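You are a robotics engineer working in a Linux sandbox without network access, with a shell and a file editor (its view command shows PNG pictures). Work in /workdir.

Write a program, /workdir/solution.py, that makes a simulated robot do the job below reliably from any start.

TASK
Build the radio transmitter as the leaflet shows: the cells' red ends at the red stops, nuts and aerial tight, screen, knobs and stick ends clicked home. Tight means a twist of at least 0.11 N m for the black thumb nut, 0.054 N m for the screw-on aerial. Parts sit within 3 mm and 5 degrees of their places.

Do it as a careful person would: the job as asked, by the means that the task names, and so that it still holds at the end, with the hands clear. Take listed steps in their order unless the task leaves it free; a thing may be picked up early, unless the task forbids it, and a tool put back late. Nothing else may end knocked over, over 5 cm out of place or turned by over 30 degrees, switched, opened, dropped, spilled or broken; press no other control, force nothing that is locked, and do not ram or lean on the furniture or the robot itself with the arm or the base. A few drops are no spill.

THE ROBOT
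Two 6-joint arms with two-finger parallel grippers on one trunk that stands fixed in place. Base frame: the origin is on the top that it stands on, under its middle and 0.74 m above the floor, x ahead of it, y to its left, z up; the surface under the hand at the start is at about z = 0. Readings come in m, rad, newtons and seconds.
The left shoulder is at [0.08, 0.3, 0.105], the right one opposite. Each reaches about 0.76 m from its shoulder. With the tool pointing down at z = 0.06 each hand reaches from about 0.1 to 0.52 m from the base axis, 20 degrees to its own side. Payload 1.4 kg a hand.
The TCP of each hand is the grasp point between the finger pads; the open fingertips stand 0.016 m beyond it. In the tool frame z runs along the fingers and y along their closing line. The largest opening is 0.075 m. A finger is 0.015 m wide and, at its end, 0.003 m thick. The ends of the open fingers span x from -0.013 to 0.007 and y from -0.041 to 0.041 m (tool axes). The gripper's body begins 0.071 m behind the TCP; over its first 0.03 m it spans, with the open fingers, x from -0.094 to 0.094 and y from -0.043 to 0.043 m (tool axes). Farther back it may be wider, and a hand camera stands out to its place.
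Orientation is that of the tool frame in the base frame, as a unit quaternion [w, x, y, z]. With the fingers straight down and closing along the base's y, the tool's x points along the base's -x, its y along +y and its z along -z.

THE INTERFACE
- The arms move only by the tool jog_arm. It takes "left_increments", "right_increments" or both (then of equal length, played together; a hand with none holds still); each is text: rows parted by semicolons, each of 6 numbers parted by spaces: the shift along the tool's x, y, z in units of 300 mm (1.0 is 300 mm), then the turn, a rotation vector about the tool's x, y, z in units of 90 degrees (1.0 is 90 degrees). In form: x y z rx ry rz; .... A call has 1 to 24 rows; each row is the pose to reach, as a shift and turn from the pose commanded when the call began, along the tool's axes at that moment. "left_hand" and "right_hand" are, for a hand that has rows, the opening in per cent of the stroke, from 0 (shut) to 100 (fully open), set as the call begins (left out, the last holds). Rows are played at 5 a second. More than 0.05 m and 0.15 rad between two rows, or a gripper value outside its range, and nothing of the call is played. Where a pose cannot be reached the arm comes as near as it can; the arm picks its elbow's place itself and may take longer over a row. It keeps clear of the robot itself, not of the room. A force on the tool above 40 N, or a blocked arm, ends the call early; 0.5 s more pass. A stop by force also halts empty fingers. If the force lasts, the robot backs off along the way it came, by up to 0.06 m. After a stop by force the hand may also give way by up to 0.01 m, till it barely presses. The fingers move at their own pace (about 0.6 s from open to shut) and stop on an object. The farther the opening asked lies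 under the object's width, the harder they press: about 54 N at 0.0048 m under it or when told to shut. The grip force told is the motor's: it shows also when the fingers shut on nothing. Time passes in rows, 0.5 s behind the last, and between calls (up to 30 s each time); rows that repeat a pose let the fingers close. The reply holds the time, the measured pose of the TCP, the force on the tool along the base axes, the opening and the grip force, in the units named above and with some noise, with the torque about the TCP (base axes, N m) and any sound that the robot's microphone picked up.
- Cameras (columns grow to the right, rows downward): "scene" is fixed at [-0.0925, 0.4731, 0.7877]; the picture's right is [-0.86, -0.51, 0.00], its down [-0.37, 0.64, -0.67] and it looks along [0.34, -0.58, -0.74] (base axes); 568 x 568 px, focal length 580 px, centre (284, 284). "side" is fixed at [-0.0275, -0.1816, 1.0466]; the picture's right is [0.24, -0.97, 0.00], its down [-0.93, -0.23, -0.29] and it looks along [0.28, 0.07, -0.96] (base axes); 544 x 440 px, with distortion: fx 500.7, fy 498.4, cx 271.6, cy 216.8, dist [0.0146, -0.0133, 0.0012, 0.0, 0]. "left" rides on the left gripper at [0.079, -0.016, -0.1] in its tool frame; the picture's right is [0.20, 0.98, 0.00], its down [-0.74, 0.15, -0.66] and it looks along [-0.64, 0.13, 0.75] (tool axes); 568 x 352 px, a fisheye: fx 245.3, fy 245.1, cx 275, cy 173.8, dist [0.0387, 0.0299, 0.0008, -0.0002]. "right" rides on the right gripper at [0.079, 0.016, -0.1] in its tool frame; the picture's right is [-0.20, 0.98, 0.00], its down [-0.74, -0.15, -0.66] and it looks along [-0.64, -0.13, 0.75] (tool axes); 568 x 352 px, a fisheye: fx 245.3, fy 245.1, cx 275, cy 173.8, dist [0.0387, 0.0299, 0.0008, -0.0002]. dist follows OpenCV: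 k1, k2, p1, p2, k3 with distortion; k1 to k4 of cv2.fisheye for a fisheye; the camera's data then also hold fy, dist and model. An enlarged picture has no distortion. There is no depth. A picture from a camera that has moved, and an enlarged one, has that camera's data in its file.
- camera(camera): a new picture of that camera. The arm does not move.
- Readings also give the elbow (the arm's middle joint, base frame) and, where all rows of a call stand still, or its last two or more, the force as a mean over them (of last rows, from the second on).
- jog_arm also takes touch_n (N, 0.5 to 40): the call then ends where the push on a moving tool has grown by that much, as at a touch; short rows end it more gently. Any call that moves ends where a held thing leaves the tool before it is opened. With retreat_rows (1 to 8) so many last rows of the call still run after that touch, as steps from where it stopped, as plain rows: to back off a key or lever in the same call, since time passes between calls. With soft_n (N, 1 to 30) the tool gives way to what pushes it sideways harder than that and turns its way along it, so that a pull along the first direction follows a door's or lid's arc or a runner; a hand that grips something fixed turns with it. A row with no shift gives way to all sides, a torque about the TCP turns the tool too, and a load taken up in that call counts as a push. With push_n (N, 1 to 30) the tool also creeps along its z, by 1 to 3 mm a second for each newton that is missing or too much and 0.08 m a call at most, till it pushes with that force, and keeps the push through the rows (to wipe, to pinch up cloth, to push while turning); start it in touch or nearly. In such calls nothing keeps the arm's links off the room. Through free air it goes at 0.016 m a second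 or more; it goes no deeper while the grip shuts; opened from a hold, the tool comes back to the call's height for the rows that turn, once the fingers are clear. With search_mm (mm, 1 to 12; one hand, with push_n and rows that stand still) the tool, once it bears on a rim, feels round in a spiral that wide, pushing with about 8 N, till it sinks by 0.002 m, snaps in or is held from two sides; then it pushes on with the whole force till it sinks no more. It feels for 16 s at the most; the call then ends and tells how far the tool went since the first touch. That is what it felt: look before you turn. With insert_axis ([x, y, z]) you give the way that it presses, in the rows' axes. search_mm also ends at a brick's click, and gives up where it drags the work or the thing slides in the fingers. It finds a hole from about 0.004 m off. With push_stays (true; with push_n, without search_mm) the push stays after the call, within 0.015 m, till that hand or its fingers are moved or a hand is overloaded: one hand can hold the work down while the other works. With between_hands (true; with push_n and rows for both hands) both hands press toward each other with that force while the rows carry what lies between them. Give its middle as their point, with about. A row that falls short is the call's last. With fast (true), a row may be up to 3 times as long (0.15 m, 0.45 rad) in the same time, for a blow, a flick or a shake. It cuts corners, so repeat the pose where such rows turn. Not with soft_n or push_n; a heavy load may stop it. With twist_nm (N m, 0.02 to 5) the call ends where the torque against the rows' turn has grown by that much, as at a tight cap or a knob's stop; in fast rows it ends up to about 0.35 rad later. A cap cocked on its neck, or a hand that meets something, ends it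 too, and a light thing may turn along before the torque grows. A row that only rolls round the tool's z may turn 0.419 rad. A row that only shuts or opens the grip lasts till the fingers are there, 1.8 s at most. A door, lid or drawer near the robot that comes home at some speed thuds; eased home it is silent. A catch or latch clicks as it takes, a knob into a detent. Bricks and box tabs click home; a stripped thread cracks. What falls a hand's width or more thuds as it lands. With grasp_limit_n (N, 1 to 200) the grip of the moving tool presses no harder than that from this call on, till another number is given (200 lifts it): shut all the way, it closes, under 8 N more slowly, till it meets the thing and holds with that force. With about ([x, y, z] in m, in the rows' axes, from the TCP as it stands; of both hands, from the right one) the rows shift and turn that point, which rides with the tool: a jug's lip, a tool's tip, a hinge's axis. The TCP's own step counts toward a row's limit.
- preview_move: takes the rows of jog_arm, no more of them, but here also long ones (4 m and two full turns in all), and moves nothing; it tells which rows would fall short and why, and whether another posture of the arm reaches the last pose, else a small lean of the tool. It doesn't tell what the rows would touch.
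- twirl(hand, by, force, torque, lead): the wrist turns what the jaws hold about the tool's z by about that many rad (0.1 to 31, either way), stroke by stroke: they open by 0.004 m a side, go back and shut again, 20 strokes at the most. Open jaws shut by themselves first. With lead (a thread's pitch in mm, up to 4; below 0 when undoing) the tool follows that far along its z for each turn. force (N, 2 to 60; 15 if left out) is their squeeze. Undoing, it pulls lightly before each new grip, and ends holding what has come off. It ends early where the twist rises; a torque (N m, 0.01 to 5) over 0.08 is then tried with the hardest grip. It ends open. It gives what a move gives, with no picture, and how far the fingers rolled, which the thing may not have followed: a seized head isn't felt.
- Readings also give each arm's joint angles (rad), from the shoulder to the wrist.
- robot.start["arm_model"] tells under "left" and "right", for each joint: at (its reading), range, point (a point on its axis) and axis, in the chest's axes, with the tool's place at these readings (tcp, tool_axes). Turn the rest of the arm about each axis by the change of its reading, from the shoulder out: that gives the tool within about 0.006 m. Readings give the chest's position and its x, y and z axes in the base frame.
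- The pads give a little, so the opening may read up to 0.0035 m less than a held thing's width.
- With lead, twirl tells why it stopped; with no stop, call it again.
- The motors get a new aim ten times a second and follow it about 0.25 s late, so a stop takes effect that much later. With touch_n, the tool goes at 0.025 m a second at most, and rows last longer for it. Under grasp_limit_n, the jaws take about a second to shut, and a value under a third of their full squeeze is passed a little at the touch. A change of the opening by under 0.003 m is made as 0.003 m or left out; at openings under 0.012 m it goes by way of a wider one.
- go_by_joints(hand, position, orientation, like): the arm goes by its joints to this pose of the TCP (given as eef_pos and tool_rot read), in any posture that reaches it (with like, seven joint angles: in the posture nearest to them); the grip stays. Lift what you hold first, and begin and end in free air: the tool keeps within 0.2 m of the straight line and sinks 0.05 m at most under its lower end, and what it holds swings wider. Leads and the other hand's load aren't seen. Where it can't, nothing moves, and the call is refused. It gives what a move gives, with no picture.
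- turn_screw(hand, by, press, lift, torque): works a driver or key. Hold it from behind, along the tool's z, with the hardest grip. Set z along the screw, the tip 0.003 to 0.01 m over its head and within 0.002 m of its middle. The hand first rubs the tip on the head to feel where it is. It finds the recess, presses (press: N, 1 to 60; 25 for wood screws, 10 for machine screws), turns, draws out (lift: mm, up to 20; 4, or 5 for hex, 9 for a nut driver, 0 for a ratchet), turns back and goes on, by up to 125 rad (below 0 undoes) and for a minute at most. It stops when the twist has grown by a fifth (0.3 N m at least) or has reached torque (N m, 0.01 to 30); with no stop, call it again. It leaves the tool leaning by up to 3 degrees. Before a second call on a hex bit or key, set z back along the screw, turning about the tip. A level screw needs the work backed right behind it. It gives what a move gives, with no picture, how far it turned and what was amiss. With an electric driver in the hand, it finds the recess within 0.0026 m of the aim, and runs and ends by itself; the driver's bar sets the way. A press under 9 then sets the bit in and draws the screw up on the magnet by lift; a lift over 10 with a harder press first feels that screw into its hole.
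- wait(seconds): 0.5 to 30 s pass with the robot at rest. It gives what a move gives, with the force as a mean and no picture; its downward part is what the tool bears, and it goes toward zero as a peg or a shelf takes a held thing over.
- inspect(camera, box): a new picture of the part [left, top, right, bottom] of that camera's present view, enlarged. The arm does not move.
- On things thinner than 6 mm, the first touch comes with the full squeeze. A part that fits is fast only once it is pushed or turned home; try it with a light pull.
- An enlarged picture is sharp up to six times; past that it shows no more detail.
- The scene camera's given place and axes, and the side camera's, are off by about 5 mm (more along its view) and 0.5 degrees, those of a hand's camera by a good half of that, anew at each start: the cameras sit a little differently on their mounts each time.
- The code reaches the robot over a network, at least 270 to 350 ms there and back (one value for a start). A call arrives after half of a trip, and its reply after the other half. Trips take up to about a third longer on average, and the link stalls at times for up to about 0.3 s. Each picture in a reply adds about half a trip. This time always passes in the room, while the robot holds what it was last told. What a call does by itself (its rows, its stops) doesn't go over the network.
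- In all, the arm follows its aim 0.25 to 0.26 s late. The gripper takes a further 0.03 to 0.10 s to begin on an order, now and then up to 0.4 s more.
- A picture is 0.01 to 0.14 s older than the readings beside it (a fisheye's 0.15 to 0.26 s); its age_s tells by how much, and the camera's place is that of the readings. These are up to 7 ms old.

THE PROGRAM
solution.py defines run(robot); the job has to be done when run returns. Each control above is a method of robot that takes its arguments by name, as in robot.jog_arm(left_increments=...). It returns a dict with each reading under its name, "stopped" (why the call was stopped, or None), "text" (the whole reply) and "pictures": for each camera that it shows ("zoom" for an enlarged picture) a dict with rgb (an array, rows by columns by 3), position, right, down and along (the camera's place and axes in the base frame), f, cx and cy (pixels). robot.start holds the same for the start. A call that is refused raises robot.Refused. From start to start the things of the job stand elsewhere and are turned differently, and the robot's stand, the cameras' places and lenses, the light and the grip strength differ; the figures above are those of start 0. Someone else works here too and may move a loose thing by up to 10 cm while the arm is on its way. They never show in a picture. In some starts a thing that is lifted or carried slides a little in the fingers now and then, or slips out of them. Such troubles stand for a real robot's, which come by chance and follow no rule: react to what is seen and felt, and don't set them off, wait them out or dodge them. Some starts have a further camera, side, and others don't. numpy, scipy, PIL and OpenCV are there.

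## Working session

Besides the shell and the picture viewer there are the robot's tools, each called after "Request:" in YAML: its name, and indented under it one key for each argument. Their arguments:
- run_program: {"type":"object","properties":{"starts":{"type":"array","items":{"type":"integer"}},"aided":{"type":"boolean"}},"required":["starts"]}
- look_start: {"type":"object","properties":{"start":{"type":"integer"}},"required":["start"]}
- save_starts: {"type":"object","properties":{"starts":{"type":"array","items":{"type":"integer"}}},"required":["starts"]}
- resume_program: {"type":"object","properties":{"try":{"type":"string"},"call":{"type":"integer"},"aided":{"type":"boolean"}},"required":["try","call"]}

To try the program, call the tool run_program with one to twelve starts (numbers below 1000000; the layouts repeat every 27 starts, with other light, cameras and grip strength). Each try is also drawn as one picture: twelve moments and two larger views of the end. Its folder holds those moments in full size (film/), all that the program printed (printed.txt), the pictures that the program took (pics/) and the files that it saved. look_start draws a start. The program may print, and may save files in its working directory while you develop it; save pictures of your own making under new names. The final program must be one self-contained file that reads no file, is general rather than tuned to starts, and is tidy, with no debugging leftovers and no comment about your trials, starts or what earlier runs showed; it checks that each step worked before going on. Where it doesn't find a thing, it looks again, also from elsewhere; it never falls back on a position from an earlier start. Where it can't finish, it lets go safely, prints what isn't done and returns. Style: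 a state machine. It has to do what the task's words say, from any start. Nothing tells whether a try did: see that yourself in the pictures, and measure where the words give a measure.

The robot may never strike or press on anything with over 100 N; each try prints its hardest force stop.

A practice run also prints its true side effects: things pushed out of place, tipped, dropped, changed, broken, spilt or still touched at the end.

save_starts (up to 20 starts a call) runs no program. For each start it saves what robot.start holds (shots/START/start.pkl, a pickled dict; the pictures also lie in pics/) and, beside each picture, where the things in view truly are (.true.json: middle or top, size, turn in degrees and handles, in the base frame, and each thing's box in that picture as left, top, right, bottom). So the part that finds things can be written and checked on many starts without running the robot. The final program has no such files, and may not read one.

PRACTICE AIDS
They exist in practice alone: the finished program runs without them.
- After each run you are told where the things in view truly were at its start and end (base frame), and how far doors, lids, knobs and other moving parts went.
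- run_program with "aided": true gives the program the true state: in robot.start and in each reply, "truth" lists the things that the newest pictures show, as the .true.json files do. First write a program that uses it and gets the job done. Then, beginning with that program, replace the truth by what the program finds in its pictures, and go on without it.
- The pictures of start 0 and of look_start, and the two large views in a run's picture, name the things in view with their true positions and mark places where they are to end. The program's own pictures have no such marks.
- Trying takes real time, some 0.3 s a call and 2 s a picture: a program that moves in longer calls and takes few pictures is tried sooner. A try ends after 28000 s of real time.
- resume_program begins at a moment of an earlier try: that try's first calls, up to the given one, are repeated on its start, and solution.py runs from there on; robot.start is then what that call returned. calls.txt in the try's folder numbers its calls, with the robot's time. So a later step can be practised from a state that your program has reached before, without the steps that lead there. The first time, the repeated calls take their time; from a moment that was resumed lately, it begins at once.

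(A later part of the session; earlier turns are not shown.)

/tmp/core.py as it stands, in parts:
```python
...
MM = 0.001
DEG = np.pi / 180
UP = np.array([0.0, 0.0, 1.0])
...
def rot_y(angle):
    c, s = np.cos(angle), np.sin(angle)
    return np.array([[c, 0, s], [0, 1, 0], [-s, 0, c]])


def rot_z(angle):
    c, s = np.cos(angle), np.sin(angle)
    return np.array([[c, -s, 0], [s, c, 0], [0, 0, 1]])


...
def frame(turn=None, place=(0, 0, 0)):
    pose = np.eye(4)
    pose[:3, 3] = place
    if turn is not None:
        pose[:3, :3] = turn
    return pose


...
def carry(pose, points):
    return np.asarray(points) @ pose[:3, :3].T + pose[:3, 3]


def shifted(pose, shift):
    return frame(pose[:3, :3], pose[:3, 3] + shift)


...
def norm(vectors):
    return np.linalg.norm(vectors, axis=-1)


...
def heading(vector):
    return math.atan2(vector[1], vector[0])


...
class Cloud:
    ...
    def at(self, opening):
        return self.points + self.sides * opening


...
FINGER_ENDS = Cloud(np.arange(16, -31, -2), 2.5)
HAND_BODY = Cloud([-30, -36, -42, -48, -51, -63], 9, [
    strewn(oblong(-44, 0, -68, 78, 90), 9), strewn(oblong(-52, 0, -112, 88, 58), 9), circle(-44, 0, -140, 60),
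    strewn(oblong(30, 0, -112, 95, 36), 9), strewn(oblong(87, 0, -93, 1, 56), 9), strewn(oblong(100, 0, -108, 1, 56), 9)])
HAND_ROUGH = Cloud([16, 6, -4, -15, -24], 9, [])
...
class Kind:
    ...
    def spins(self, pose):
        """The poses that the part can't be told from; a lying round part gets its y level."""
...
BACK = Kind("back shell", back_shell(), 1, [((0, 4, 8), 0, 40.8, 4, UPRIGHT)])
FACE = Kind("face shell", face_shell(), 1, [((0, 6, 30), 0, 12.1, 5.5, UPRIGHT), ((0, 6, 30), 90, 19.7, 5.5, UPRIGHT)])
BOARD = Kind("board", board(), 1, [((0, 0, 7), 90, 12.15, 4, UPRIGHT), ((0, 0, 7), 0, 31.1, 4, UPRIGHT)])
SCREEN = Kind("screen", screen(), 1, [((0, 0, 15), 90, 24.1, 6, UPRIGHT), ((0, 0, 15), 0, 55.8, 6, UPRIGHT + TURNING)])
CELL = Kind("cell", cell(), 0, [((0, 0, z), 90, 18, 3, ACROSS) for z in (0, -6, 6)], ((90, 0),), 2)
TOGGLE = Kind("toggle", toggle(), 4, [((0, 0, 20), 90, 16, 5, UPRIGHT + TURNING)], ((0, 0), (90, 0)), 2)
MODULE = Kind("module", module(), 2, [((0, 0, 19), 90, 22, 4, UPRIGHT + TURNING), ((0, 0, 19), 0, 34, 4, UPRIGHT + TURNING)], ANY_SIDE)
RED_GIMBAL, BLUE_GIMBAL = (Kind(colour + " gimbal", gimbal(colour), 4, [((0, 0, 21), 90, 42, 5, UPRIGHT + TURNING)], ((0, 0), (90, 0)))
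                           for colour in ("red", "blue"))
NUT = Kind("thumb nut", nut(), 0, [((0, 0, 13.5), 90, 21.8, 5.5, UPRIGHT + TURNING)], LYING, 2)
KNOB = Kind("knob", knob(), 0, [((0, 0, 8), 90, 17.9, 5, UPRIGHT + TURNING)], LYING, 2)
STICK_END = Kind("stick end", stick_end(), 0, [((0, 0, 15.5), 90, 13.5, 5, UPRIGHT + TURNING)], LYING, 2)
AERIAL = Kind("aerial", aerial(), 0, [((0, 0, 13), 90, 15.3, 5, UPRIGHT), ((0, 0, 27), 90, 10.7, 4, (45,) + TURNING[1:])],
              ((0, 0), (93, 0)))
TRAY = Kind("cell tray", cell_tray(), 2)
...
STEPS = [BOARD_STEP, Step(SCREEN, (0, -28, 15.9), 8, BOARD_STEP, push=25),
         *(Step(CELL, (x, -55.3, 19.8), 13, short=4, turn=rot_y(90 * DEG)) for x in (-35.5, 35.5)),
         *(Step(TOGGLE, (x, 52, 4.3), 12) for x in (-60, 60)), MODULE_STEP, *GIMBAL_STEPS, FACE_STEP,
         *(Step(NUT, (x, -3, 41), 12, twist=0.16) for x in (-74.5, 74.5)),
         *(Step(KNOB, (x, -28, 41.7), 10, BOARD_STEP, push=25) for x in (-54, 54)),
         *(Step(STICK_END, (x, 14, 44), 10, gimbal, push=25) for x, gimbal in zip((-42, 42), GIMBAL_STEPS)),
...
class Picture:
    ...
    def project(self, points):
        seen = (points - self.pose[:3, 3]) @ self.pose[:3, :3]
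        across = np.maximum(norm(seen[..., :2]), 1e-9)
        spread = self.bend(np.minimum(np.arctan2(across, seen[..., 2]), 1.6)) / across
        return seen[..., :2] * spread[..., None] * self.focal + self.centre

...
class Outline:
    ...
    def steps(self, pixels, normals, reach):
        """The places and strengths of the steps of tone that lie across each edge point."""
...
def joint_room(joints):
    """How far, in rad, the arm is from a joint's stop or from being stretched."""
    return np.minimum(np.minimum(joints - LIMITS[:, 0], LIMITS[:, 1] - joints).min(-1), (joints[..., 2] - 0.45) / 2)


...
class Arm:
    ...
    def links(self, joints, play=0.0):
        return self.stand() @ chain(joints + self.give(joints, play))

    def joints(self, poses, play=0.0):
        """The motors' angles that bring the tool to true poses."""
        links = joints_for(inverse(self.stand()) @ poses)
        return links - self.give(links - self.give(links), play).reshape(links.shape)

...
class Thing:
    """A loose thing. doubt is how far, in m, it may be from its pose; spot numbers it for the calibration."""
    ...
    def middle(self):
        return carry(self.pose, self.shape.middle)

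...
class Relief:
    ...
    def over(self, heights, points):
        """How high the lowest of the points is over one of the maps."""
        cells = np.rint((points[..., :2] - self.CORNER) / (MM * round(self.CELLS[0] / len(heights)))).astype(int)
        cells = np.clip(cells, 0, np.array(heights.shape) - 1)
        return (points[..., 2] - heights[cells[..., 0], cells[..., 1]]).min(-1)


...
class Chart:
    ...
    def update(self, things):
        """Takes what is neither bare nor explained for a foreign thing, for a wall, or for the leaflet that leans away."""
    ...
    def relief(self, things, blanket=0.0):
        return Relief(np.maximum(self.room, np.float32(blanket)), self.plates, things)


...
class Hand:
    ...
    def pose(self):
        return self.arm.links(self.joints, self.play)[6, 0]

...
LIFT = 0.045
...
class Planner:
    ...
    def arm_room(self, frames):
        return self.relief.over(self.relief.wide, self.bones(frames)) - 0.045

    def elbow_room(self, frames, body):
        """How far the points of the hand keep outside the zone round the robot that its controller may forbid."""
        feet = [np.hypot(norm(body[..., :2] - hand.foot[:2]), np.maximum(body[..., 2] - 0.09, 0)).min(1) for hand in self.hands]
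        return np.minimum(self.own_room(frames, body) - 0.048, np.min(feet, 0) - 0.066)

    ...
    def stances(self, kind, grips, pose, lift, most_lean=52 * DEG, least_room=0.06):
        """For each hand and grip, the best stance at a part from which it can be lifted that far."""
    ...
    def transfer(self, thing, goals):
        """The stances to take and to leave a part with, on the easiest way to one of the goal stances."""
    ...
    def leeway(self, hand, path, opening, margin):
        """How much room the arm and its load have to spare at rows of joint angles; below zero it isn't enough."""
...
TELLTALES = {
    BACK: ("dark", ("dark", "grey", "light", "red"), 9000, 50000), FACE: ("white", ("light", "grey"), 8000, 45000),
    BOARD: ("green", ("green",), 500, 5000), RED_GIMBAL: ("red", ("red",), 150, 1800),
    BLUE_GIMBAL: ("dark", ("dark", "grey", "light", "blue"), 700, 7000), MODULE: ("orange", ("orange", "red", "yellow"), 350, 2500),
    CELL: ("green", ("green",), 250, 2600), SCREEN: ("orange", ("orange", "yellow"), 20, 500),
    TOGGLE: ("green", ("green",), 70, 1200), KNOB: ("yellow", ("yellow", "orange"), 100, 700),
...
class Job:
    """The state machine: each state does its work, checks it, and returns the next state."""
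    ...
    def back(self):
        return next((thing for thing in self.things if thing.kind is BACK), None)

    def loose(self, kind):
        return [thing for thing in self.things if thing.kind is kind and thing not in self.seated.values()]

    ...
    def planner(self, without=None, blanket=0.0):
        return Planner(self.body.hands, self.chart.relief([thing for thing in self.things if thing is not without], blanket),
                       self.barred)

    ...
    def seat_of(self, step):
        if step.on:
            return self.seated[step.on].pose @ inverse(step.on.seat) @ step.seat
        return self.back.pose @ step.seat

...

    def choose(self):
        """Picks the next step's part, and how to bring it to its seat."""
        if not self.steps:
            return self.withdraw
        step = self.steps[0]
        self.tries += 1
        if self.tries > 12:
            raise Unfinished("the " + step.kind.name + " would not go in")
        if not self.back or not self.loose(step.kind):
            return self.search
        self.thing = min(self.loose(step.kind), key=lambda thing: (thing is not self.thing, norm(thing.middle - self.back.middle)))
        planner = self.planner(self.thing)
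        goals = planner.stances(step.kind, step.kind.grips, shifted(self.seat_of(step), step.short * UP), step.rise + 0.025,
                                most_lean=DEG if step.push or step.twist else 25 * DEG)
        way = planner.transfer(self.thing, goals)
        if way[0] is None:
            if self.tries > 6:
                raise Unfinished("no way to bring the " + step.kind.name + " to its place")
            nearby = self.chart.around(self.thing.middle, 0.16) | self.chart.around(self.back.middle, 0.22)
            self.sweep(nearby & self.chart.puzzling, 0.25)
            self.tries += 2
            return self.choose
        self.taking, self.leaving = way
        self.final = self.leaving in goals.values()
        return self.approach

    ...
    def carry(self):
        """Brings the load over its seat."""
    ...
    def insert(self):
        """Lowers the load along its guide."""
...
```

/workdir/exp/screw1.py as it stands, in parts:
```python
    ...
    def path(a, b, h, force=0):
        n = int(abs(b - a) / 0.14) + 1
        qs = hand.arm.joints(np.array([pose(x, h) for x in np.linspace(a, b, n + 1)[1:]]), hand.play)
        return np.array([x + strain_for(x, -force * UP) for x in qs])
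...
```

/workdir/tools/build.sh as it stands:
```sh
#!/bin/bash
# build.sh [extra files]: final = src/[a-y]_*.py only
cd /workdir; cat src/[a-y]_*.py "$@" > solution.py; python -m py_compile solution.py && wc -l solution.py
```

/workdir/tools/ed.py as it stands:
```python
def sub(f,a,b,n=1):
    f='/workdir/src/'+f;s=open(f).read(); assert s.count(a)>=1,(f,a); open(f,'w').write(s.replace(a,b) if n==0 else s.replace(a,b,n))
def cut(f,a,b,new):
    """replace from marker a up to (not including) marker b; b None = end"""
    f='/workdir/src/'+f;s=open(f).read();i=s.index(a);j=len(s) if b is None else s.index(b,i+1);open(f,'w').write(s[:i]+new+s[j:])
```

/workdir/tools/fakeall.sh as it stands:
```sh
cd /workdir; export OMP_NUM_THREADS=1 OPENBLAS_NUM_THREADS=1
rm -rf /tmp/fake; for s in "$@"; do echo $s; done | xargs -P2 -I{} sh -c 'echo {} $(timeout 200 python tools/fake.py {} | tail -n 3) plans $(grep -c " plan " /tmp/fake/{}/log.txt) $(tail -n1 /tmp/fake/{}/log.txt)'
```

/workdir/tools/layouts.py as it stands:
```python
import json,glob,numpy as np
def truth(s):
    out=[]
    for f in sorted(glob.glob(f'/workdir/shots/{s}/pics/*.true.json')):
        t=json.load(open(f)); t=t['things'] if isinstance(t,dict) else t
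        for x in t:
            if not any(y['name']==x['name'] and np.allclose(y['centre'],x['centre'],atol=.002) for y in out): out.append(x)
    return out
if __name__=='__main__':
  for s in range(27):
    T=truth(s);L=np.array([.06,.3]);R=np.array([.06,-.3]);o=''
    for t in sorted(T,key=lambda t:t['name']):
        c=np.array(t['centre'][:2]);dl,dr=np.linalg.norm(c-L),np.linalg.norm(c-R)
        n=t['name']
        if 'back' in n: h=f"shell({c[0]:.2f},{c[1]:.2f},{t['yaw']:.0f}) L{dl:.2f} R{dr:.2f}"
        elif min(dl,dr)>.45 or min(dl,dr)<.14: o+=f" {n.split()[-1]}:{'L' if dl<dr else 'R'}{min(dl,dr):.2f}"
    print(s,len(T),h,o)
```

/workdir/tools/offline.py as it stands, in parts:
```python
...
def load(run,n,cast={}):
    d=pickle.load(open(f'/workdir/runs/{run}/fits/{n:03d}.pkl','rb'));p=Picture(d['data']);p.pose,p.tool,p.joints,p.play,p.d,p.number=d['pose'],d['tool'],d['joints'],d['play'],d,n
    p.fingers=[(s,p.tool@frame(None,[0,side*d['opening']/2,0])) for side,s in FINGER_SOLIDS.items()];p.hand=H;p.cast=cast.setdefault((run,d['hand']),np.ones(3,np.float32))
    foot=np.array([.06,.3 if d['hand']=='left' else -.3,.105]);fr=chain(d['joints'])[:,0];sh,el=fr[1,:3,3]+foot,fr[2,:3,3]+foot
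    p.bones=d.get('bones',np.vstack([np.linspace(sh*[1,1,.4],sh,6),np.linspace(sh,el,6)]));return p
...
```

View /workdir/view/m.jpg

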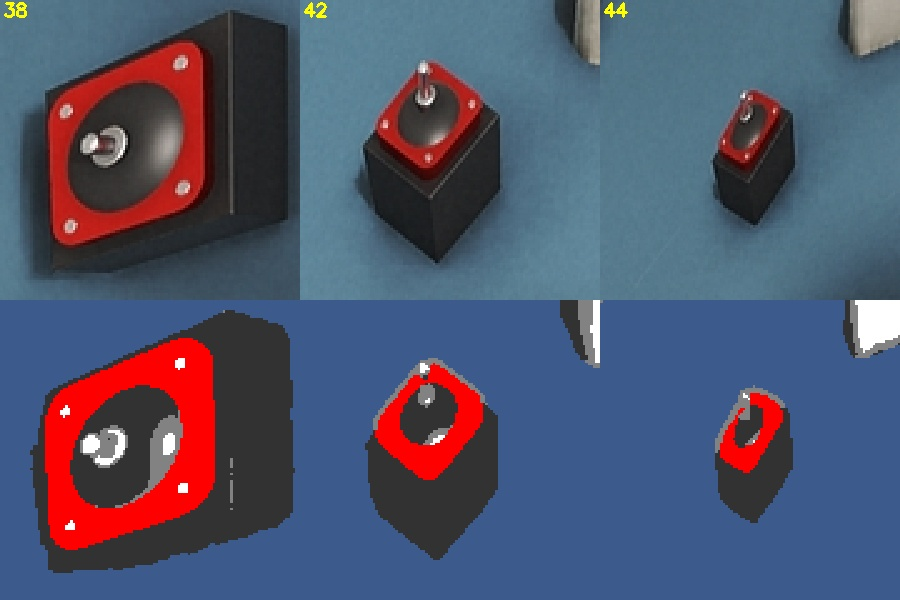

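```bash
cd /workdir; export OMP_NUM_THREADS=1 OPENBLAS_NUM_THREADS=1; grep -E "stick end" runs/01[12]_start15/log.txt | grep -E "pic|plan" | cut -c6-210 | head -50; cat tools/mo.py
```

```text
011_start15/log.txt: 556 1217.0 plan stick end [ 0.16 -0.07  0.01] 2 0.8s [('right', 40, 14, 28, 0.32, array([ 0.15, -0.06,  0.01])), ('right', 40, 14, 28, 0.28, array([0.26, 0.03, 0.  ]))]
011_start15/log.txt: 559 1226.0  pic 141 locate stick end True 0.638 moved [-1.61  0.02 -1.42  1.62  0.4   5.96] z 5.6 tilt 92.01
011_start15/log.txt: 568 1238.5  pic 142 load stick end True 0.575 off [-0.28 -0.07 -0.82 -0.04 -0.1   0.05] SLID
011_start15/log.txt: 571 1246.6  pic 143 load stick end True 0.569 off [ 0.04 -0.03  0.01  0.07  0.14  0.08] 
011_start15/log.txt: 577 1255.0  pic 144 locate stick end True 0.55 moved [-0.56  0.23 -0.09  0.03  0.02 -3.01] z -2.0 tilt 0.23
011_start15/log.txt: 577 1255.0 plan stick end [0.26 0.03 0.01] 2 0.0s [('left', 0, 14, 28, 0.07, array([ 0.26,  0.03, -0.  ])), ('left', 0, 14, 28, 0.39, array([0.14, 0.13, 0.04]))]
011_start15/log.txt: 580 1263.3  pic 145 locate stick end True 0.518 moved [ 1.81 -1.18 -0.11  0.03  0.02  0.26] z -2.1 tilt 0.23
011_start15/log.txt: 585 1271.2  pic 146 load stick end True 0.498 off [-0.12  0.98 -0.56 -0.11  1.77  0.2 ] SLID
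011_start15/log.txt: 587 1275.6  pic 147 load stick end True 0.614 off [ 0.18  0.02 -0.2  -0.37  0.13  0.03] 
011_start15/log.txt: 591 1279.5  pic 148 load stick end True 0.603 off [ 0.12  0.   -0.14 -0.28  0.13  0.06] 
011_start15/log.txt: 601 1294.3 plan stick end [ 0.36 -0.29  0.01] 1 0.9s [('right', -90, 14, 28, 0.01, array([ 0.35, -0.29,  0.01])), ('right', -90, 14, 28, 0.09, array([ 0.27, -0.18,  0.01]))]
011_start15/log.txt: 604 1301.6  pic 150 locate stick end True 0.703 moved [ 19.62   2.98   1.    -4.63  -0.51 177.18] z 9.0 tilt 91.81
011_start15/log.txt: 604 1301.6 plan stick end [ 0.36 -0.29  0.01] 1 1.1s [('right', 40, 14, 28, 0.67, array([ 0.37, -0.29,  0.01])), ('right', 40, 14, 28, 0.28, array([0.27, 0.03, 0.  ]))]
011_start15/log.txt: 606 1306.5  pic 151 locate stick end True 0.676 moved [-28.1   -1.79   0.31   2.02   0.36 179.69] z 9.3 tilt 93.11
011_start15/log.txt: 606 1306.5 plan stick end [ 0.35 -0.29  0.01] 1 0.8s [('right', -90, 14, 28, 0.02, array([ 0.34, -0.29,  0.01])), ('right', -90, 14, 28, 0.09, array([ 0.27, -0.18,  0.01]))]
011_start15/log.txt: 608 1311.1  pic 152 locate stick end True 0.688 moved [  27.38    2.35   -0.13   -1.28   -0.07 -179.89] z 9.1 tilt 92.30
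011_start15/log.txt: 608 1311.1 plan stick end [ 0.36 -0.29  0.01] 1 1.2s [('right', 90, 14, 28, 0.02, array([ 0.37, -0.29,  0.01])), ('right', 90, 14, 28, 0.05, array([0.27, 0.04, 0.01]))]
011_start15/log.txt: 610 1314.7  pic 153 locate stick end True 0.684 moved [ -21.16   -2.91    1.26   -3.24   -2.3  -179.36] z 10.4 tilt 94.52
011_start15/log.txt: 610 1314.7 plan stick end [ 0.36 -0.29  0.01] 1 1.1s [('right', -90, 14, 28, 0.03, array([ 0.35, -0.29,  0.01])), ('right', -90, 14, 28, 0.09, array([ 0.27, -0.18,  0.01]))]
011_start15/log.txt: 612 1318.3  pic 154 locate stick end True 0.68 moved [ 20.91   2.6   -1.02   4.2   -0.34 179.88] z 9.4 tilt 91.89
011_start15/log.txt: 612 1318.3 plan stick end [ 0.36 -0.29  0.01] 1 0.8s [('right', 40, 14, 28, 0.68, array([ 0.37, -0.29,  0.01])), ('right', 40, 14, 28, 0.28, array([0.27, 0.03, 0.  ]))]
011_start15/log.txt: 614 1323.0  pic 155 locate stick end True 0.668 moved [-27.49  -2.17  -0.08   2.28   0.07 179.38] z 9.3 tilt 93.34
011_start15/log.txt: 614 1323.0 plan stick end [ 0.35 -0.29  0.01] 1 0.8s [('right', -90, 14, 28, 0.02, array([ 0.34, -0.29,  0.01])), ('right', -90, 14, 28, 0.09, array([ 0.27, -0.18,  0.01]))]
011_start15/log.txt: 616 1327.7  pic 156 locate stick end True 0.674 moved [  27.91    1.65   -0.31   -2.49   -0.06 -179.43] z 9.0 tilt 91.76
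011_start15/log.txt: 616 1327.7 plan stick end [ 0.36 -0.29  0.01] 1 0.8s [('right', 40, 14, 28, 0.67, array([ 0.37, -0.29,  0.01])), ('right', 40, 14, 28, 0.28, array([0.27, 0.03, 0.  ]))]
011_start15/log.txt: 618 1332.5  pic 157 locate stick end True 0.665 moved [-27.29  -1.52  -0.03   2.    -0.01 179.47] z 9.0 tilt 93.03
011_start15/log.txt: 618 1332.5 plan stick end [ 0.35 -0.29  0.01] 1 0.8s [('right', -90, 14, 28, 0.02, array([ 0.34, -0.29,  0.01])), ('right', -90, 14, 28, 0.09, array([ 0.27, -0.18,  0.01]))]
011_start15/log.txt: 620 1337.1  pic 158 locate stick end True 0.696 moved [  27.73    2.26   -0.15   -0.44   -0.58 -179.76] z 8.8 tilt 92.71
011_start15/log.txt: 620 1337.1 plan stick end [ 0.36 -0.29  0.01] 1 1.1s [('right', 90, 14, 28, 0.02, array([ 0.37, -0.29,  0.01])), ('right', 90, 14, 28, 0.05, array([0.27, 0.04, 0.01]))]
011_start15/log.txt: 622 1340.7  pic 159 locate stick end True 0.666 moved [ -21.52   -2.5     1.08   -2.63   -0.76 -178.87] z 9.9 tilt 94.44
011_start15/log.txt: 622 1340.7 plan stick end [ 0.36 -0.29  0.01] 1 1.0s [('right', -90, 14, 28, 0.03, array([ 0.35, -0.29,  0.01])), ('right', -90, 14, 28, 0.09, array([ 0.27, -0.18,  0.01]))]
011_start15/log.txt: 624 1344.3  pic 160 locate stick end True 0.69 moved [ 21.22   2.12  -0.93   3.75  -0.6  179.05] z 9.0 tilt 92.10
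011_start15/log.txt: 624 1344.3 plan stick end [ 0.36 -0.29  0.01] 1 0.8s [('right', 90, 14, 28, 0.02, array([ 0.37, -0.29,  0.01])), ('right', 90, 14, 28, 0.05, array([0.27, 0.04, 0.01]))]
011_start15/log.txt: 626 1347.5  pic 161 locate stick end True 0.685 moved [ -21.25   -2.42    1.26   -3.68   -1.43 -179.26] z 10.2 tilt 94.55
"""mo.py run n n n ... : montage of overlays"""
import sys,cv2,numpy as np
ims=[]
for a in sys.argv[2:]:
    run=sys.argv[1]
    if ':' in a: run,a=a.split(':')
    im=cv2.imread(f'/workdir/runs/{run}/fits/{int(a):03d}.jpg');cv2.putText(im,a,(4,16),0,.6,(0,255,255),2);ims.append(im)
c=3 if len(ims)!=4 else 2
while len(ims)%c and len(ims)>c: ims.append(0*ims[0])
cv2.imwrite('/workdir/view/m.jpg',np.vstack([np.hstack(ims[i:i+c]) for i in range(0,len(ims),c)]),[1,88])
```

```bash
cd /workdir; export OMP_NUM_THREADS=1 OPENBLAS_NUM_THREADS=1; cat > /tmp/t.py <<'E'
import sys; sys.path.insert(0,'/workdir/tools')
from offline import *
o=[]
for n in (141,150,151,153,144,145):
    p=load('011_start15',n);f=[f for f in p.d['fits'] if f[0]=='stick end'][0];p.pose=f[3]
    c=p.project(carry(f[1],STICK_END.shape.middle));r=int(.019*p.focal[0]/norm(f[1][:3,3]-p.pose[:3,3]));u,v=np.clip(c.astype(int),r,p.size-r)
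    ov=cv2.imread('/workdir/runs/011_start15/fits/%03d.jpg'%n)[...,::-1]
    o.append(np.vstack([cv2.resize(x[v-r:v+r,u-r:u+r],(260,260),interpolation=2) for x in (p.rgb,ov)]));print(n,r,norm(f[1][:3,3]-p.pose[:3,3]))
cv2.imwrite('/workdir/view/m.jpg',np.hstack(o)[...,::-1])
E
python /tmp/t.py && echo ok
```

```text
141 91 0.1761082728769047
150 101 0.19342644319382737
151 105 0.14821305990575398
153 110 0.1875929336633082
144 130 0.18860947388183688
145 106 0.2005062073614026
ok
```

View /workdir/view/m.jpg

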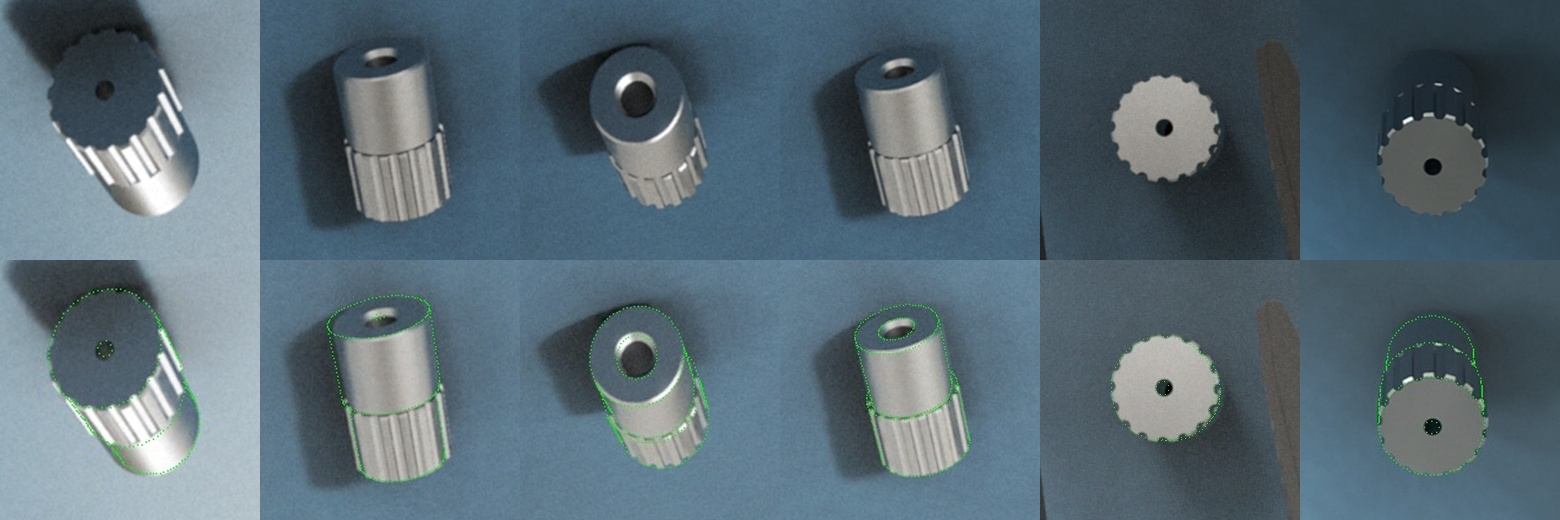

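```bash
cd /workdir; export OMP_NUM_THREADS=1 OPENBLAS_NUM_THREADS=1; cat > tools/plan.py <<'E'
"""plan.py layout|checkpoint ... : walks through the steps with the planner alone"""
import sys,os,pickle,time,types
sys.path.insert(0,'/tmp');sys.path.insert(0,'/workdir/tools')
from core import *
from layouts import truth
np.set_printoptions(precision=2,suppress=True,linewidth=200)
KINDS={k.name:k for k in list(globals().values()) if isinstance(k,Kind)}
def make(arg):
    n=int(arg) if arg.isdigit() else int(arg.split('start')[1].split('/')[0])%27
    j=Job(types.SimpleNamespace(start=pickle.load(open(f'/workdir/shots/{n}/start.pkl','rb'))));c=j.chart
    for h in j.body.hands: h.joints=np.array([.1*h.side,-.1,1.6,1.4,0,0])
    if not arg.isdigit():
        ck=pickle.load(open(arg,'rb'))
        for h,a in zip(j.body.hands,ck['arms']): h.arm.mount,h.arm.errors=a[:2]
        j.things+=[Thing(KINDS[a],b,d) for a,b,d,_ in ck['things']];j.steps[:]=[STEPS[i] for i in ck['steps']];j.seated.update({STEPS[s]:j.things[t] for s,t in ck['seated'].items()})
        c.bare,c.explained=(np.unpackbits(x)[:c.x.size].reshape(c.x.shape)>0 for x in ck['chart'][:2]);c.wall=ck['chart'][2];c.update(j.things);return j
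    T=j.things
    for t in truth(n):
        m=t['name'];k=[v for w,v in(('back',BACK),('face',FACE),('board',BOARD),('screen',SCREEN),('cell',CELL),('toggle',TOGGLE),('module',MODULE),('red',RED_GIMBAL),('blue',BLUE_GIMBAL),('nut',NUT),('knob',KNOB),('stick end',STICK_END)) if w in m][0]
        T.append(Thing(k,frame(rot_z(t['yaw']*DEG)@rot_y(np.pi/2),t['centre']) if k is CELL else frame(rot_z(t['yaw']*DEG),t['centre'][:2]+[0])@k.stances[k is STICK_END],.004))
    rng=np.random.default_rng(n);WALL=min([t.middle[1]-.11 for t in T]+[-.43]);FOOT=max([t.middle[0]+t.kind.size*.4+.02 for t in T if abs(t.middle[1])<.2]+[.5])
    for k in TELLTALES:
        while k is not TRAY and sum(t.kind is k for t in T)<k.count:
            p=rng.uniform([.1,WALL+.08],[.46,.1]);t=Thing(k,frame(rot_z(rng.uniform(0,7)),[*p,0])@k.stances[k in(STICK_END,AERIAL)],.004)
            if all(norm(t.middle-o.middle)>.03+(o.kind.size+k.size)*.45 for o in T) and .12<norm(p-[.06,-.3])<.5: T.append(t)
    c.bare=(c.y>WALL)&(c.x>-.05)&(c.x<.72)&~((c.x>FOOT)&(abs(c.y)<.17));c.update(T);return j
def walk(j,verbose=False):
    out,hops,slow=[],0,0
    for step in list(j.steps):
        if not j.loose(step.kind): out.append('MISSING '+step.kind.name);j.steps.pop(0);continue
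        j.thing=t=min(j.loose(step.kind),key=lambda t:norm(t.middle-j.back.middle));at=t.middle;trail=[]
        for hop in range(6):
            t0=time.process_time();P=j.planner(t);goals=j.goals(P);a,b=P.transfer(t,goals);slow=max(slow,time.process_time()-t0)
            if a is None: out.append('%s@%s %s here%d seat%s'%(step.kind.name,t.middle[:2],'NOWAY' if goals else 'NOSEAT',len(P.stances(t.kind,t.kind.grips,t.rested,LIFT)),j.seat_of(step)[:2,3]));break
            trail.append('%s%d%s(%.1f,%.1f)'%(a.hand.name[0],a.grip.lean,'r'*a.grip.rough,a.cost,b.cost))
            if b in goals.values(): break
            t.pose=b.part;hops+=1
        else: out.append('LOOP %s %s'%(step.kind.name,trail))
        if verbose or (a and max(a.cost,b.cost)>2): out.append('%s@%s %s'%(step.kind.name,at[:2],' '.join(trail)))
        t.pose=j.seat_of(step);j.seated[j.steps.pop(0)]=t
    return 'hops %d slow %.1f'%(hops,slow),out
if __name__=='__main__':
    for arg in sys.argv[1:]:
        if arg!='-v': r=walk(make(arg),'-v' in sys.argv);print(arg.split('/')[-3:][0],r[0],*r[1],sep=' | ',flush=True)
E
PYTHONPATH=tools python - <<'E'
from ed import *
sub('src/m_job.py','''        goals = planner.stances(step.kind, step.kind.grips, shifted(self.seat_of(step), step.short * UP), step.rise + 0.025,
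                                most_lean=DEG if step.push or step.twist else 25 * DEG)
''','''        goals = self.goals(planner)
''')
sub('src/m_job.py','''    def choose(self):''','''    def goals(self, planner):
        """The stances in which the next part can be put in."""
        step = self.steps[0]
        return planner.stances(step.kind, step.kind.grips, shifted(self.seat_of(step), step.short * UP), step.rise + 0.025,
                               most_lean=DEG if step.push or step.twist else 25 * DEG)

    def choose(self):''')
E
cat src/[a-y]_*.py > /tmp/core.py; time (seq 0 26 | xargs -P2 -n14 python tools/plan.py)
```

```text
Traceback (most recent call last):
  File "<stdin>", line 2, in <module>
  File "/workdir/tools/ed.py", line 2, in sub
    f='/workdir/src/'+f;s=open(f).read(); assert s.count(a)>=1,(f,a); open(f,'w').write(s.replace(a,b) if n==0 else s.replace(a,b,n))
                          ~~~~^^^
FileNotFoundError: [Errno 2] No such file or directory: '/workdir/src/src/m_job.py'
Traceback (most recent call last):
  File "/workdir/tools/plan.py", line 44, in <module>
    if arg!='-v': r=walk(make(arg),'-v' in sys.argv);print(arg.split('/')[-3:][0],r[0],*r[1],sep=' | ',flush=True)
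                    ~~~~^^^^^^^^^^^^^^^^^^^^^^^^^^^^
  File "/workdir/tools/plan.py", line 33, in walk
    t0=time.process_time();P=j.planner(t);goals=j.goals(P);a,b=P.transfer(t,goals);slow=max(slow,time.process_time()-t0)
                                                ^^^^^^^
AttributeError: 'Job' object has no attribute 'goals'
Traceback (most recent call last):
  File "/workdir/tools/plan.py", line 44, in <module>
    if arg!='-v': r=walk(make(arg),'-v' in sys.argv);print(arg.split('/')[-3:][0],r[0],*r[1],sep=' | ',flush=True)
                    ~~~~^^^^^^^^^^^^^^^^^^^^^^^^^^^^
  File "/workdir/tools/plan.py", line 33, in walk
    t0=time.process_time();P=j.planner(t);goals=j.goals(P);a,b=P.transfer(t,goals);slow=max(slow,time.process_time()-t0)
                                                ^^^^^^^
AttributeError: 'Job' object has no attribute 'goals'

real	0m2.679s
user	0m4.406s
sys	0m0.492s
```

```bash
cd /workdir; export OMP_NUM_THREADS=1 OPENBLAS_NUM_THREADS=1; PYTHONPATH=tools python - <<'E'
from ed import *
sub('m_job.py','''        goals = planner.stances(step.kind, step.kind.grips, shifted(self.seat_of(step), step.short * UP), step.rise + 0.025,
                                most_lean=DEG if step.push or step.twist else 25 * DEG)
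''','''        goals = self.goals(planner)
''')
sub('m_job.py','''    def choose(self):''','''    def goals(self, planner):
        """The stances in which the next part can be put in."""
        step = self.steps[0]
        return planner.stances(step.kind, step.kind.grips, shifted(self.seat_of(step), step.short * UP), step.rise + 0.025,
                               most_lean=DEG if step.push or step.twist else 25 * DEG)

    def choose(self):''')
E
cat src/[a-y]_*.py > /tmp/core.py; time (seq 0 26 | xargs -P2 -n14 python tools/plan.py | sort -n)
```

```text
0 | hops 7 slow 3.2
1 | hops 8 slow 2.3
2 | hops 7 slow 3.0
3 | hops 6 slow 3.2
4 | hops 10 slow 2.6 | cell@[ 0.18 -0.1 ] NOSEAT here24 seat[0.16 0.18]
5 | hops 10 slow 2.2
6 | hops 6 slow 3.6
7 | hops 6 slow 1.5
8 | hops 6 slow 1.6
9 | hops 8 slow 2.8 | thumb nut@[ 0.27 -0.23] NOSEAT here9 seat[0.45 0.07]
10 | hops 8 slow 1.7
11 | hops 6 slow 3.8
12 | hops 7 slow 1.4
13 | hops 5 slow 1.5
14 | hops 6 slow 1.5
15 | hops 8 slow 1.5
16 | hops 11 slow 1.6
17 | hops 5 slow 3.5
18 | hops 8 slow 2.9
19 | hops 11 slow 3.1
20 | hops 5 slow 2.5
21 | hops 9 slow 2.8
22 | hops 12 slow 3.1
23 | hops 4 slow 2.9 | cell@[ 0.14 -0.31] r-70(3.0,0.8)
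24 | hops 6 slow 1.9 | cell@[ 0.26 -0.1 ] NOSEAT here32 seat[0.21 0.19]
25 | hops 6 slow 1.6
26 | hops 11 slow 2.6
real	2m31.354s
user	4m53.147s
sys	0m0.809s
```

```bash
cd /workdir; export OMP_NUM_THREADS=1 OPENBLAS_NUM_THREADS=1; bash tools/build.sh src/z_dev.py; bash tools/fakeall.sh 2 12; grep -E "plan (aerial)|BARRED" /tmp/fake/2/log.txt | cut -c1-260 | tail -8;  grep -E "plan (stick)|BARRED" /tmp/fake/12/log.txt | cut -c1-260 | tail -8
```

```text
2338 solution.py
12 Not done: the stick end would not go in at [ 0.08 -0.11] z0.0 here 3 rough 33 seat [0.14 0.09] [('l', 0), ('r', 0)] spots 9 plans 27 450 652.4 end real 37 cpu 39
2 Not done: the aerial would not go in at [ 0.17 -0.46] z-0.1 here 1 rough 14 seat [ 0.23 -0.03] [('l', 0), ('r', 0)] spots 9 plans 36 586 841.4 end real 52 cpu 53
 578  831.8 plan aerial [ 0.17 -0.46  0.01] 2 1.0s [('right', 90, '', 11, 25, 0.78, array([ 0.18, -0.48,  0.01])), ('right', 90, '', 11, 25, 0.45, array([0.23, 0.1 , 0.01]))]
 579  833.0 plan aerial [ 0.17 -0.46  0.01] 2 0.9s [('right', 90, '', 11, 25, 0.78, array([ 0.18, -0.48,  0.01])), ('right', 90, '', 11, 25, 0.45, array([0.23, 0.1 , 0.01]))]
 580  834.2 plan aerial [ 0.17 -0.46  0.01] 2 0.8s [('right', 90, '', 11, 25, 0.78, array([ 0.18, -0.48,  0.01])), ('right', 90, '', 11, 25, 0.45, array([0.23, 0.1 , 0.01]))]
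 581  835.4 plan aerial [ 0.17 -0.46  0.01] 2 0.9s [('right', 90, '', 11, 25, 0.78, array([ 0.18, -0.48,  0.01])), ('right', 90, '', 11, 25, 0.45, array([0.23, 0.1 , 0.01]))]
 582  836.6 plan aerial [ 0.17 -0.46  0.01] 2 0.9s [('right', 90, '', 11, 25, 0.78, array([ 0.18, -0.48,  0.01])), ('right', 90, '', 11, 25, 0.45, array([0.23, 0.1 , 0.01]))]
 583  837.8 plan aerial [ 0.17 -0.46  0.01] 2 0.8s [('right', 90, '', 11, 25, 0.78, array([ 0.18, -0.48,  0.01])), ('right', 90, '', 11, 25, 0.45, array([0.23, 0.1 , 0.01]))]
 584  839.0 plan aerial [ 0.17 -0.46  0.01] 2 0.7s [('right', 90, '', 11, 25, 0.78, array([ 0.18, -0.48,  0.01])), ('right', 90, '', 11, 25, 0.45, array([0.23, 0.1 , 0.01]))]
 585  840.2 plan aerial [ 0.17 -0.46  0.01] 2 0.9s [('right', 90, '', 11, 25, 0.78, array([ 0.18, -0.48,  0.01])), ('right', 90, '', 11, 25, 0.45, array([0.23, 0.1 , 0.01]))]
 442  642.8 plan stick end [ 0.08 -0.11  0.01] 2 1.1s [('right', 90, '', 14, 28, 0.62, array([ 0.08, -0.1 ,  0.01])), ('right', 90, '', 14, 28, 0.0, array([ 0.32, -0.05,  0.01]))]
 443  644.0 plan stick end [ 0.08 -0.11  0.01] 2 1.2s [('right', 90, '', 14, 28, 0.62, array([ 0.08, -0.1 ,  0.01])), ('right', 90, '', 14, 28, 0.0, array([ 0.32, -0.05,  0.01]))]
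 444  645.2 plan stick end [ 0.08 -0.11  0.01] 2 1.4s [('right', 90, '', 14, 28, 0.62, array([ 0.08, -0.1 ,  0.01])), ('right', 90, '', 14, 28, 0.0, array([ 0.32, -0.05,  0.01]))]
 445  646.4 plan stick end [ 0.08 -0.11  0.01] 2 1.2s [('right', 90, '', 14, 28, 0.62, array([ 0.08, -0.1 ,  0.01])), ('right', 90, '', 14, 28, 0.0, array([ 0.32, -0.05,  0.01]))]
 446  647.6 plan stick end [ 0.08 -0.11  0.01] 2 1.2s [('right', 90, '', 14, 28, 0.62, array([ 0.08, -0.1 ,  0.01])), ('right', 90, '', 14, 28, 0.0, array([ 0.32, -0.05,  0.01]))]
 447  648.8 plan stick end [ 0.08 -0.11  0.01] 2 1.4s [('right', 90, '', 14, 28, 0.62, array([ 0.08, -0.1 ,  0.01])), ('right', 90, '', 14, 28, 0.0, array([ 0.32, -0.05,  0.01]))]
 448  650.0 plan stick end [ 0.08 -0.11  0.01] 2 1.3s [('right', 90, '', 14, 28, 0.62, array([ 0.08, -0.1 ,  0.01])), ('right', 90, '', 14, 28, 0.0, array([ 0.32, -0.05,  0.01]))]
 449  651.2 plan stick end [ 0.08 -0.11  0.01] 2 1.1s [('right', 90, '', 14, 28, 0.62, array([ 0.08, -0.1 ,  0.01])), ('right', 90, '', 14, 28, 0.0, array([ 0.32, -0.05,  0.01]))]
```

```bash
cd /workdir; export OMP_NUM_THREADS=1 OPENBLAS_NUM_THREADS=1; cat > /tmp/t.py <<'E'
import sys; sys.path.insert(0,'/workdir/tools')
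from plan import *
import glob
for n in (2,12):
    f=sorted(glob.glob(f'/tmp/fake/{n}/ck/*.pkl'))[-1]; os.makedirs(f'/tmp/x_start{n}',exist_ok=True); os.system(f'cp {f} /tmp/x_start{n}/a.pkl')
    j=make(f'/tmp/x_start{n}/a.pkl');st=j.steps[0];t=j.thing=min(j.loose(st.kind),key=lambda t:norm(t.middle-j.back.middle));P=j.planner(t);a,b=P.transfer(t,j.goals(P));h=a.hand
    P=j.planner(blanket=.055);path=h.arm.joints(np.array([shifted(a.tool,z*UP) for z in np.arange(0,.13,.01)]));fr=h.arm.links(path)
    pts=np.vstack([HAND_BODY.at(a.opening)[::2],HAND_ROUGH.at(a.opening)])@fr[6,:,:3,:3].transpose(0,2,1)+fr[6,:,None,:3,3]
    print(t.middle,path[0]);print('over',P.relief.over(P.relief.coarse,pts)*1e3,'\narm',P.arm_room(fr)*1e3,'\nelbow',P.elbow_room(fr,pts)*1e3,'\nroom',joint_room(path),'\nlee',P.leeway(h,path,a.opening,.005)*1e3)
E
python /tmp/t.py
```

```text
[ 0.17 -0.46  0.01] [-1.01 -0.11  2.33  0.88  0.02  0.21]
over [-921.12 -911.12 -901.12 -891.12 -881.12 -871.12 -861.12 -851.12 -841.12 -831.12 -821.12 -811.12 -801.12] 
arm [ 91.67 101.67 111.67 117.55 117.33 117.14 116.99 116.87 116.79 116.75 116.74 116.78 116.85] 
elbow [17.04 18.59 20.38 22.34 24.44 26.62 28.83 31.03 33.18 35.24 37.16 38.89 40.41] 
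room [0.66 0.61 0.57 0.53 0.48 0.44 0.4  0.36 0.32 0.28 0.24 0.2  0.16] 
lee [-926.12 -916.12 -906.12 -896.12 -886.12 -876.12 -866.12 -856.12 -846.12 -836.12 -826.12 -816.12 -806.12]
[ 0.08 -0.11  0.01] [ 1.49 -0.07  2.33  0.89 -0.02 -0.3 ]
over [-931.19 -921.19 -911.19 -901.19 -891.19 -881.19 -871.19 -861.19 -851.19 -841.19 -831.19 -821.19 -811.19] 
arm [ 84.21  94.21 104.21 114.21 117.9  117.73 117.58 117.46 117.36 117.3  117.27 117.27 117.31] 
elbow [18.57 19.78 21.23 22.89 24.69 26.6  28.56 30.54 32.48 34.36 36.12 37.72 39.13] 
room [0.64 0.6  0.55 0.51 0.47 0.43 0.38 0.34 0.3  0.26 0.22 0.18 0.14] 
lee [-936.19 -926.19 -916.19 -906.19 -896.19 -886.19 -876.19 -866.19 -856.19 -846.19 -836.19 -826.19 -816.19]
```

```bash
cd /workdir; export OMP_NUM_THREADS=1 OPENBLAS_NUM_THREADS=1; cat > /tmp/t.py <<'E'
import sys; sys.path.insert(0,'/workdir/tools')
from plan import *
for n,kind in ((4,CELL),(24,CELL),(9,NUT)):
  j=make(str(n))
  for step in list(j.steps):
    t=min(j.loose(step.kind),key=lambda t:norm(t.middle-j.back.middle));P=j.planner(t)
    if step.kind is kind and not j.goals(P):
        seat=shifted(j.seat_of(step),step.short*UP);print(n,seat[:3,3],'yaw',np.degrees(heading(j.back.pose[:3,0])));r=P.relief
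        for h in j.body.hands:
          for g in kind.grips:
            for part in kind.spins(seat)[::1 if kind is CELL else 2]:
                tool=part@g.pose;lean=np.degrees(np.arccos(-tool[2,2]))
                if lean>(40 if kind is CELL else 2) or kind is CELL and abs(g.pose[2,3])>.008: continue
                q=h.arm.joints(np.array([tool,shifted(tool,(step.rise+.025)*UP)]));fr=h.arm.links(q[0]);op=g.width+.004;body=carry(tool,HAND_BODY.at(op));ends=carry(tool,FINGER_ENDS.at(op+MM))
                if joint_room(q).min()>-.1 and g.cost<.1: print(h.name,g.lean,'lean %.0f room'%lean,joint_room(q),q[1],'ends %.1f body %.0f arm %.0f elbow %.0f'%tuple(1e3*np.array([r.over(r.exact,ends),r.over(r.fine,body),P.arm_room(fr)[0],P.elbow_room(fr,body[None])[0]])))
    t.pose=j.seat_of(step);j.seated[j.steps.pop(0)]=t
E
python /tmp/t.py
```

```text
4 [0.16 0.18 0.02] yaw 156.0
left 90 lean 0 room [0.53 0.36] [-0.75 -0.29  2.27  1.17  0.01 -0.34] ends -5.1 body 31 arm 122 elbow -5
left 70 lean 20 room [0.45 0.5 ] [-0.91 -0.65  2.46  1.03 -0.15 -0.47] ends -1.8 body -57 arm 111 elbow -27
left -70 lean 20 room [-0.04 -0.05] [-1.48 -0.92  2.63  1.26 -0.29  2.11] ends 1.0 body -97 arm 132 elbow -29
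left 110 lean 20 room [0.35 0.19] [-0.68  0.06  2.09  1.35  0.1  -0.24] ends -11.5 body 5 arm 80 elbow 16
right 110 lean 20 room [0.24 0.08] [ 1.16  0.93  0.76  1.45 -0.37  1.58] ends -11.5 body 5 arm 80 elbow 51
right -110 lean 20 room [ 0.15 -0.08] [ 1.33  1.05  0.41  1.62 -0.36 -1.39] ends -7.6 body 24 arm 122 elbow 18
24 [0.21 0.19 0.02] yaw 164.0
left 90 lean 0 room [0.56 0.39] [-0.56 -0.16  2.17  1.14  0.01 -0.28] ends -9.1 body 31 arm 122 elbow 16
left 70 lean 20 room [0.51 0.6 ] [-0.67 -0.51  2.4   0.94 -0.12 -0.37] ends -3.3 body 10 arm 111 elbow -16
left 110 lean 20 room [0.32 0.17] [-0.5   0.18  1.95  1.37  0.08 -0.21] ends -12.8 body 5 arm 80 elbow 37
9 [0.45 0.07 0.04] yaw -16.0
left 0 lean 0 room [ 0.15 -0.02] [-0.44  0.8   0.8   1.55  0.01 -1.55] ends 8.0 body 0 arm 102 elbow 190
left 0 lean 0 room [0.19 0.02] [-0.63  0.74  0.89  1.51  0.01  1.75] ends 8.0 body -23 arm 133 elbow 194
```

```bash
cd /workdir; for r in 011_start15 011_start13 011_start10 011_start14; do echo $r; grep -E "locate (back|face)" runs/$r/log.txt | awk '{printf "%s%s ", substr($6,1,1), $9}' | sed 's/0\././g' | cut -c1-700; echo; done; tail -22 runs/011_start10/log.txt | cut -c1-170; grep -h "check" runs/011_start15/log.txt | grep -v == | cut -c1-110; grep -h -B3 SLIP runs/011*/log.txt | cut -c1-250
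```

```text
011_start15
f.949 f.927 f.846 f.917 f.896 f.834 f.874 f.874 f.802 f.861 f.85 f.813 f.872 f.86 f.869 f.817 b.726 b.732 b.69 b.735 b.657 b.727 b.767 b.739 b.799 b.712 b.701 b.76 b.684 b.68 b.676 b.726 b.725 b.748 b.662 b.69 b.657 b.759 b.668 b.752 b.756 b.719 b.779 f.886 b.822 b.783 b.0 f.828 f.86 f.386 f.728 f.836 f.863 f.741 f.794 f.785 f.808 f.849 f.751 f.885 f.697 f.728 f.746 f.551 f.61 f.635 f.674 

011_start13
f.963 f.878 b.708 f.886 b.831 f.922 b.843 b.807 f.945 b.825 b.848 f.852 f.94 f.862 f.93 f.904 b.72 b.753 b.786 b.743 b.754 b.797 b.757 b.757 b.79 b.8 b.737 b.803 b.724 b.698 b.752 b.737 b.742 b.733 b.691 b.68 b.766 

011_start10
b.777 f.931 f.936 b.808 f.854 f.892 b.824 b.801 b.809 b.816 b.808 b.817 f.905 b.806 b.774 b.81 b.733 b.754 b.749 b.742 b.762 b.709 b.731 b.765 b.749 b.77 b.722 b.712 b.779 b.731 b.71 b.708 b.722 b.714 b.716 b.681 b.691 b.676 b.702 b.677 b.693 b.68 b.678 b.663 f.82 b.704 b.0 

011_start14
b.734 f.898 f.873 b.753 b.791 f.889 f.922 f.922 b.738 b.694 f.895 f.91 b.738 b.735 b.701 b.682 b.758 b.763 b.756 b.772 b.709 b.747 b.655 b.629 b.698 b.734 b.721 b.754 b.719 b.731 b.753 b.731 b.754 b.719 b.752 b.734 b.736 

 428  691.2    glide [  2.11   0.13 -25.54] left [-0.52  0.26 -1.24 -0.02  0.05 -0.05]
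 429  693.0    glide [ -0.52   0.26 -15.24] left [-0.8   0.2  -0.51 -0.02  0.05  0.02]
 430  694.0    glide [-0.8   0.2  -0.51] left [-0.41  0.17 -0.71 -0.    0.    0.01]
 431  696.1    jog_arm left {'left_hand': 0.0} F [1.8, -0.8, -0.2] T -0.01 op 0.011 56.8  
 432  697.7    glide [ 0.  0. 25.] left [-0.22 -0.08  1.25  0.07 -0.08  0.16]
 433  697.7  pic 99 load face shell True 0.849 off [-1.12 -0.01  0.19 -0.04 -0.03 -0.  ] 
 433  697.7 == carry face shell real 798 cpu 52
 434  702.9    travel left 5 q [-0.71  0.42  1.42  1.32  0.01 -0.69] left [ 1.03  1.79  1.24  0.32 -0.16 -0.06]
 434  702.9 == align face shell real 804 cpu 52
 435  702.9  pic 100 locate back shell True 0.704 moved [  1.24 -35.44   0.02  -0.01   0.02   0.32] z 0.0 tilt 0.07
 435  702.9  pic 100 load face shell True 0.811 off [-1.1   0.08  0.16 -0.01 -0.03 -0.01] 
 435  702.9 miss [  1.88 -34.17 -16.27   0.34  -0.13   0.15]
 436  705.1    glide [  1.88 -34.17  -4.88] left [ 0.   -6.28 -0.12 -1.26 -0.2  -0.57]
 437  706.1    glide [  0.    -6.28 -11.51] left [ 4.17 -9.54 -5.93 -2.07 -1.1   0.33]
 437  706.1    take_aim left sag [ 0.13  0.05  0.19 -0.02 -0.05  0.16]
 439  708.2    glide [ 4.17 -9.54 -5.93] left [ 3.14 -7.51 -1.06 -1.95 -0.77 -0.24]
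 439  708.2    take_aim left sag [ 0.14  0.06  0.16  0.02 -0.1   0.14]
 441  710.2    glide [ 3.14 -7.51 -1.06] left [ 2.84 -7.7  -0.77 -2.06 -0.54 -0.36]
 441  710.2    take_aim left sag [ 0.15  0.07  0.15  0.06 -0.15  0.11]
 443  712.3    glide [ 2.84 -7.7  -0.77] left [ 2.75 -7.61 -0.47 -2.06 -0.54 -0.24]
 444  712.3  pic 101 locate back shell False 0.0 moved [0. 0. 0. 0. 0. 0.] z 0.0 tilt 0.07
 444  712.3 end real 825 cpu 52
 138  273.2 check board 0.852 [-0.46  0.29  0.61 -0.18  0.02 -0.27]
 166  319.3 check screen 0.782 [-0.16 -0.32  1.78 -0.06 -0.07  0.13]
 207  390.2 check cell 0.897 [ 0.25  0.5   1.98  0.81 -0.81  0.39]
 228  422.5 check cell 0.94 [-0.46  0.36  0.7   0.21  0.46  0.06]
 256  462.8 check toggle 0.751 [ 0.36  0.09  0.67  0.78 -0.14  0.13]
 280  500.8 check toggle 0.753 [-0.24 -0.4   1.26 -0.52 -0.25  0.28]
 322  570.2 check module 0.75 [ 0.24 -0.57  1.56  0.1  -0.45  0.07]
 344  602.1 check red gimbal 0.82 [-0.42  0.28  0.88  0.03 -0.15  0.33]
 364  632.5 check blue gimbal 0.828 [-0.   -0.14  0.87 -0.16 -0.1   0.63]
 390  669.5 check face shell 0.675 [ 0.11 -0.63  0.07 -0.39 -0.19 -0.27]
 417  749.8 check thumb nut 0.799 [-0.41 -0.27  2.39  0.88  1.02  1.09]
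 469 1083.0 check thumb nut 0.791 [ 0.35 -0.78  1.56  0.22 -1.14 -1.16]
 511 1145.4 check knob 0.654 [ 0.71 -1.26 -0.3   0.34 -0.2  -0.16]
 556 1217.0 check knob 0.695 [ 0.4  -2.33 -1.1   1.34  0.89 -0.07]
 601 1294.3 check stick end 0.72 [ 1.18 -0.33 -0.28  2.17  0.07  0.88]
 926 1184.6    glide [-0.1   0.65  0.67] left [ 0.32 -0.4   0.08  0.01  0.    0.2 ]
 927 1186.7    jog_arm right {'right_hand': 0.0} F [0.4, -0.1, -0.1] T 0.01 op 0.017 56.5  
 928 1188.6    jog_arm right {} F [-0.6, 0.2, -1.6] T 0.01 op 0.0 43.5 STOP stopped in row 4 (right hand): the held thing left the tool; the commanded pose is now the measured one
 928 1188.6 SLIP
```

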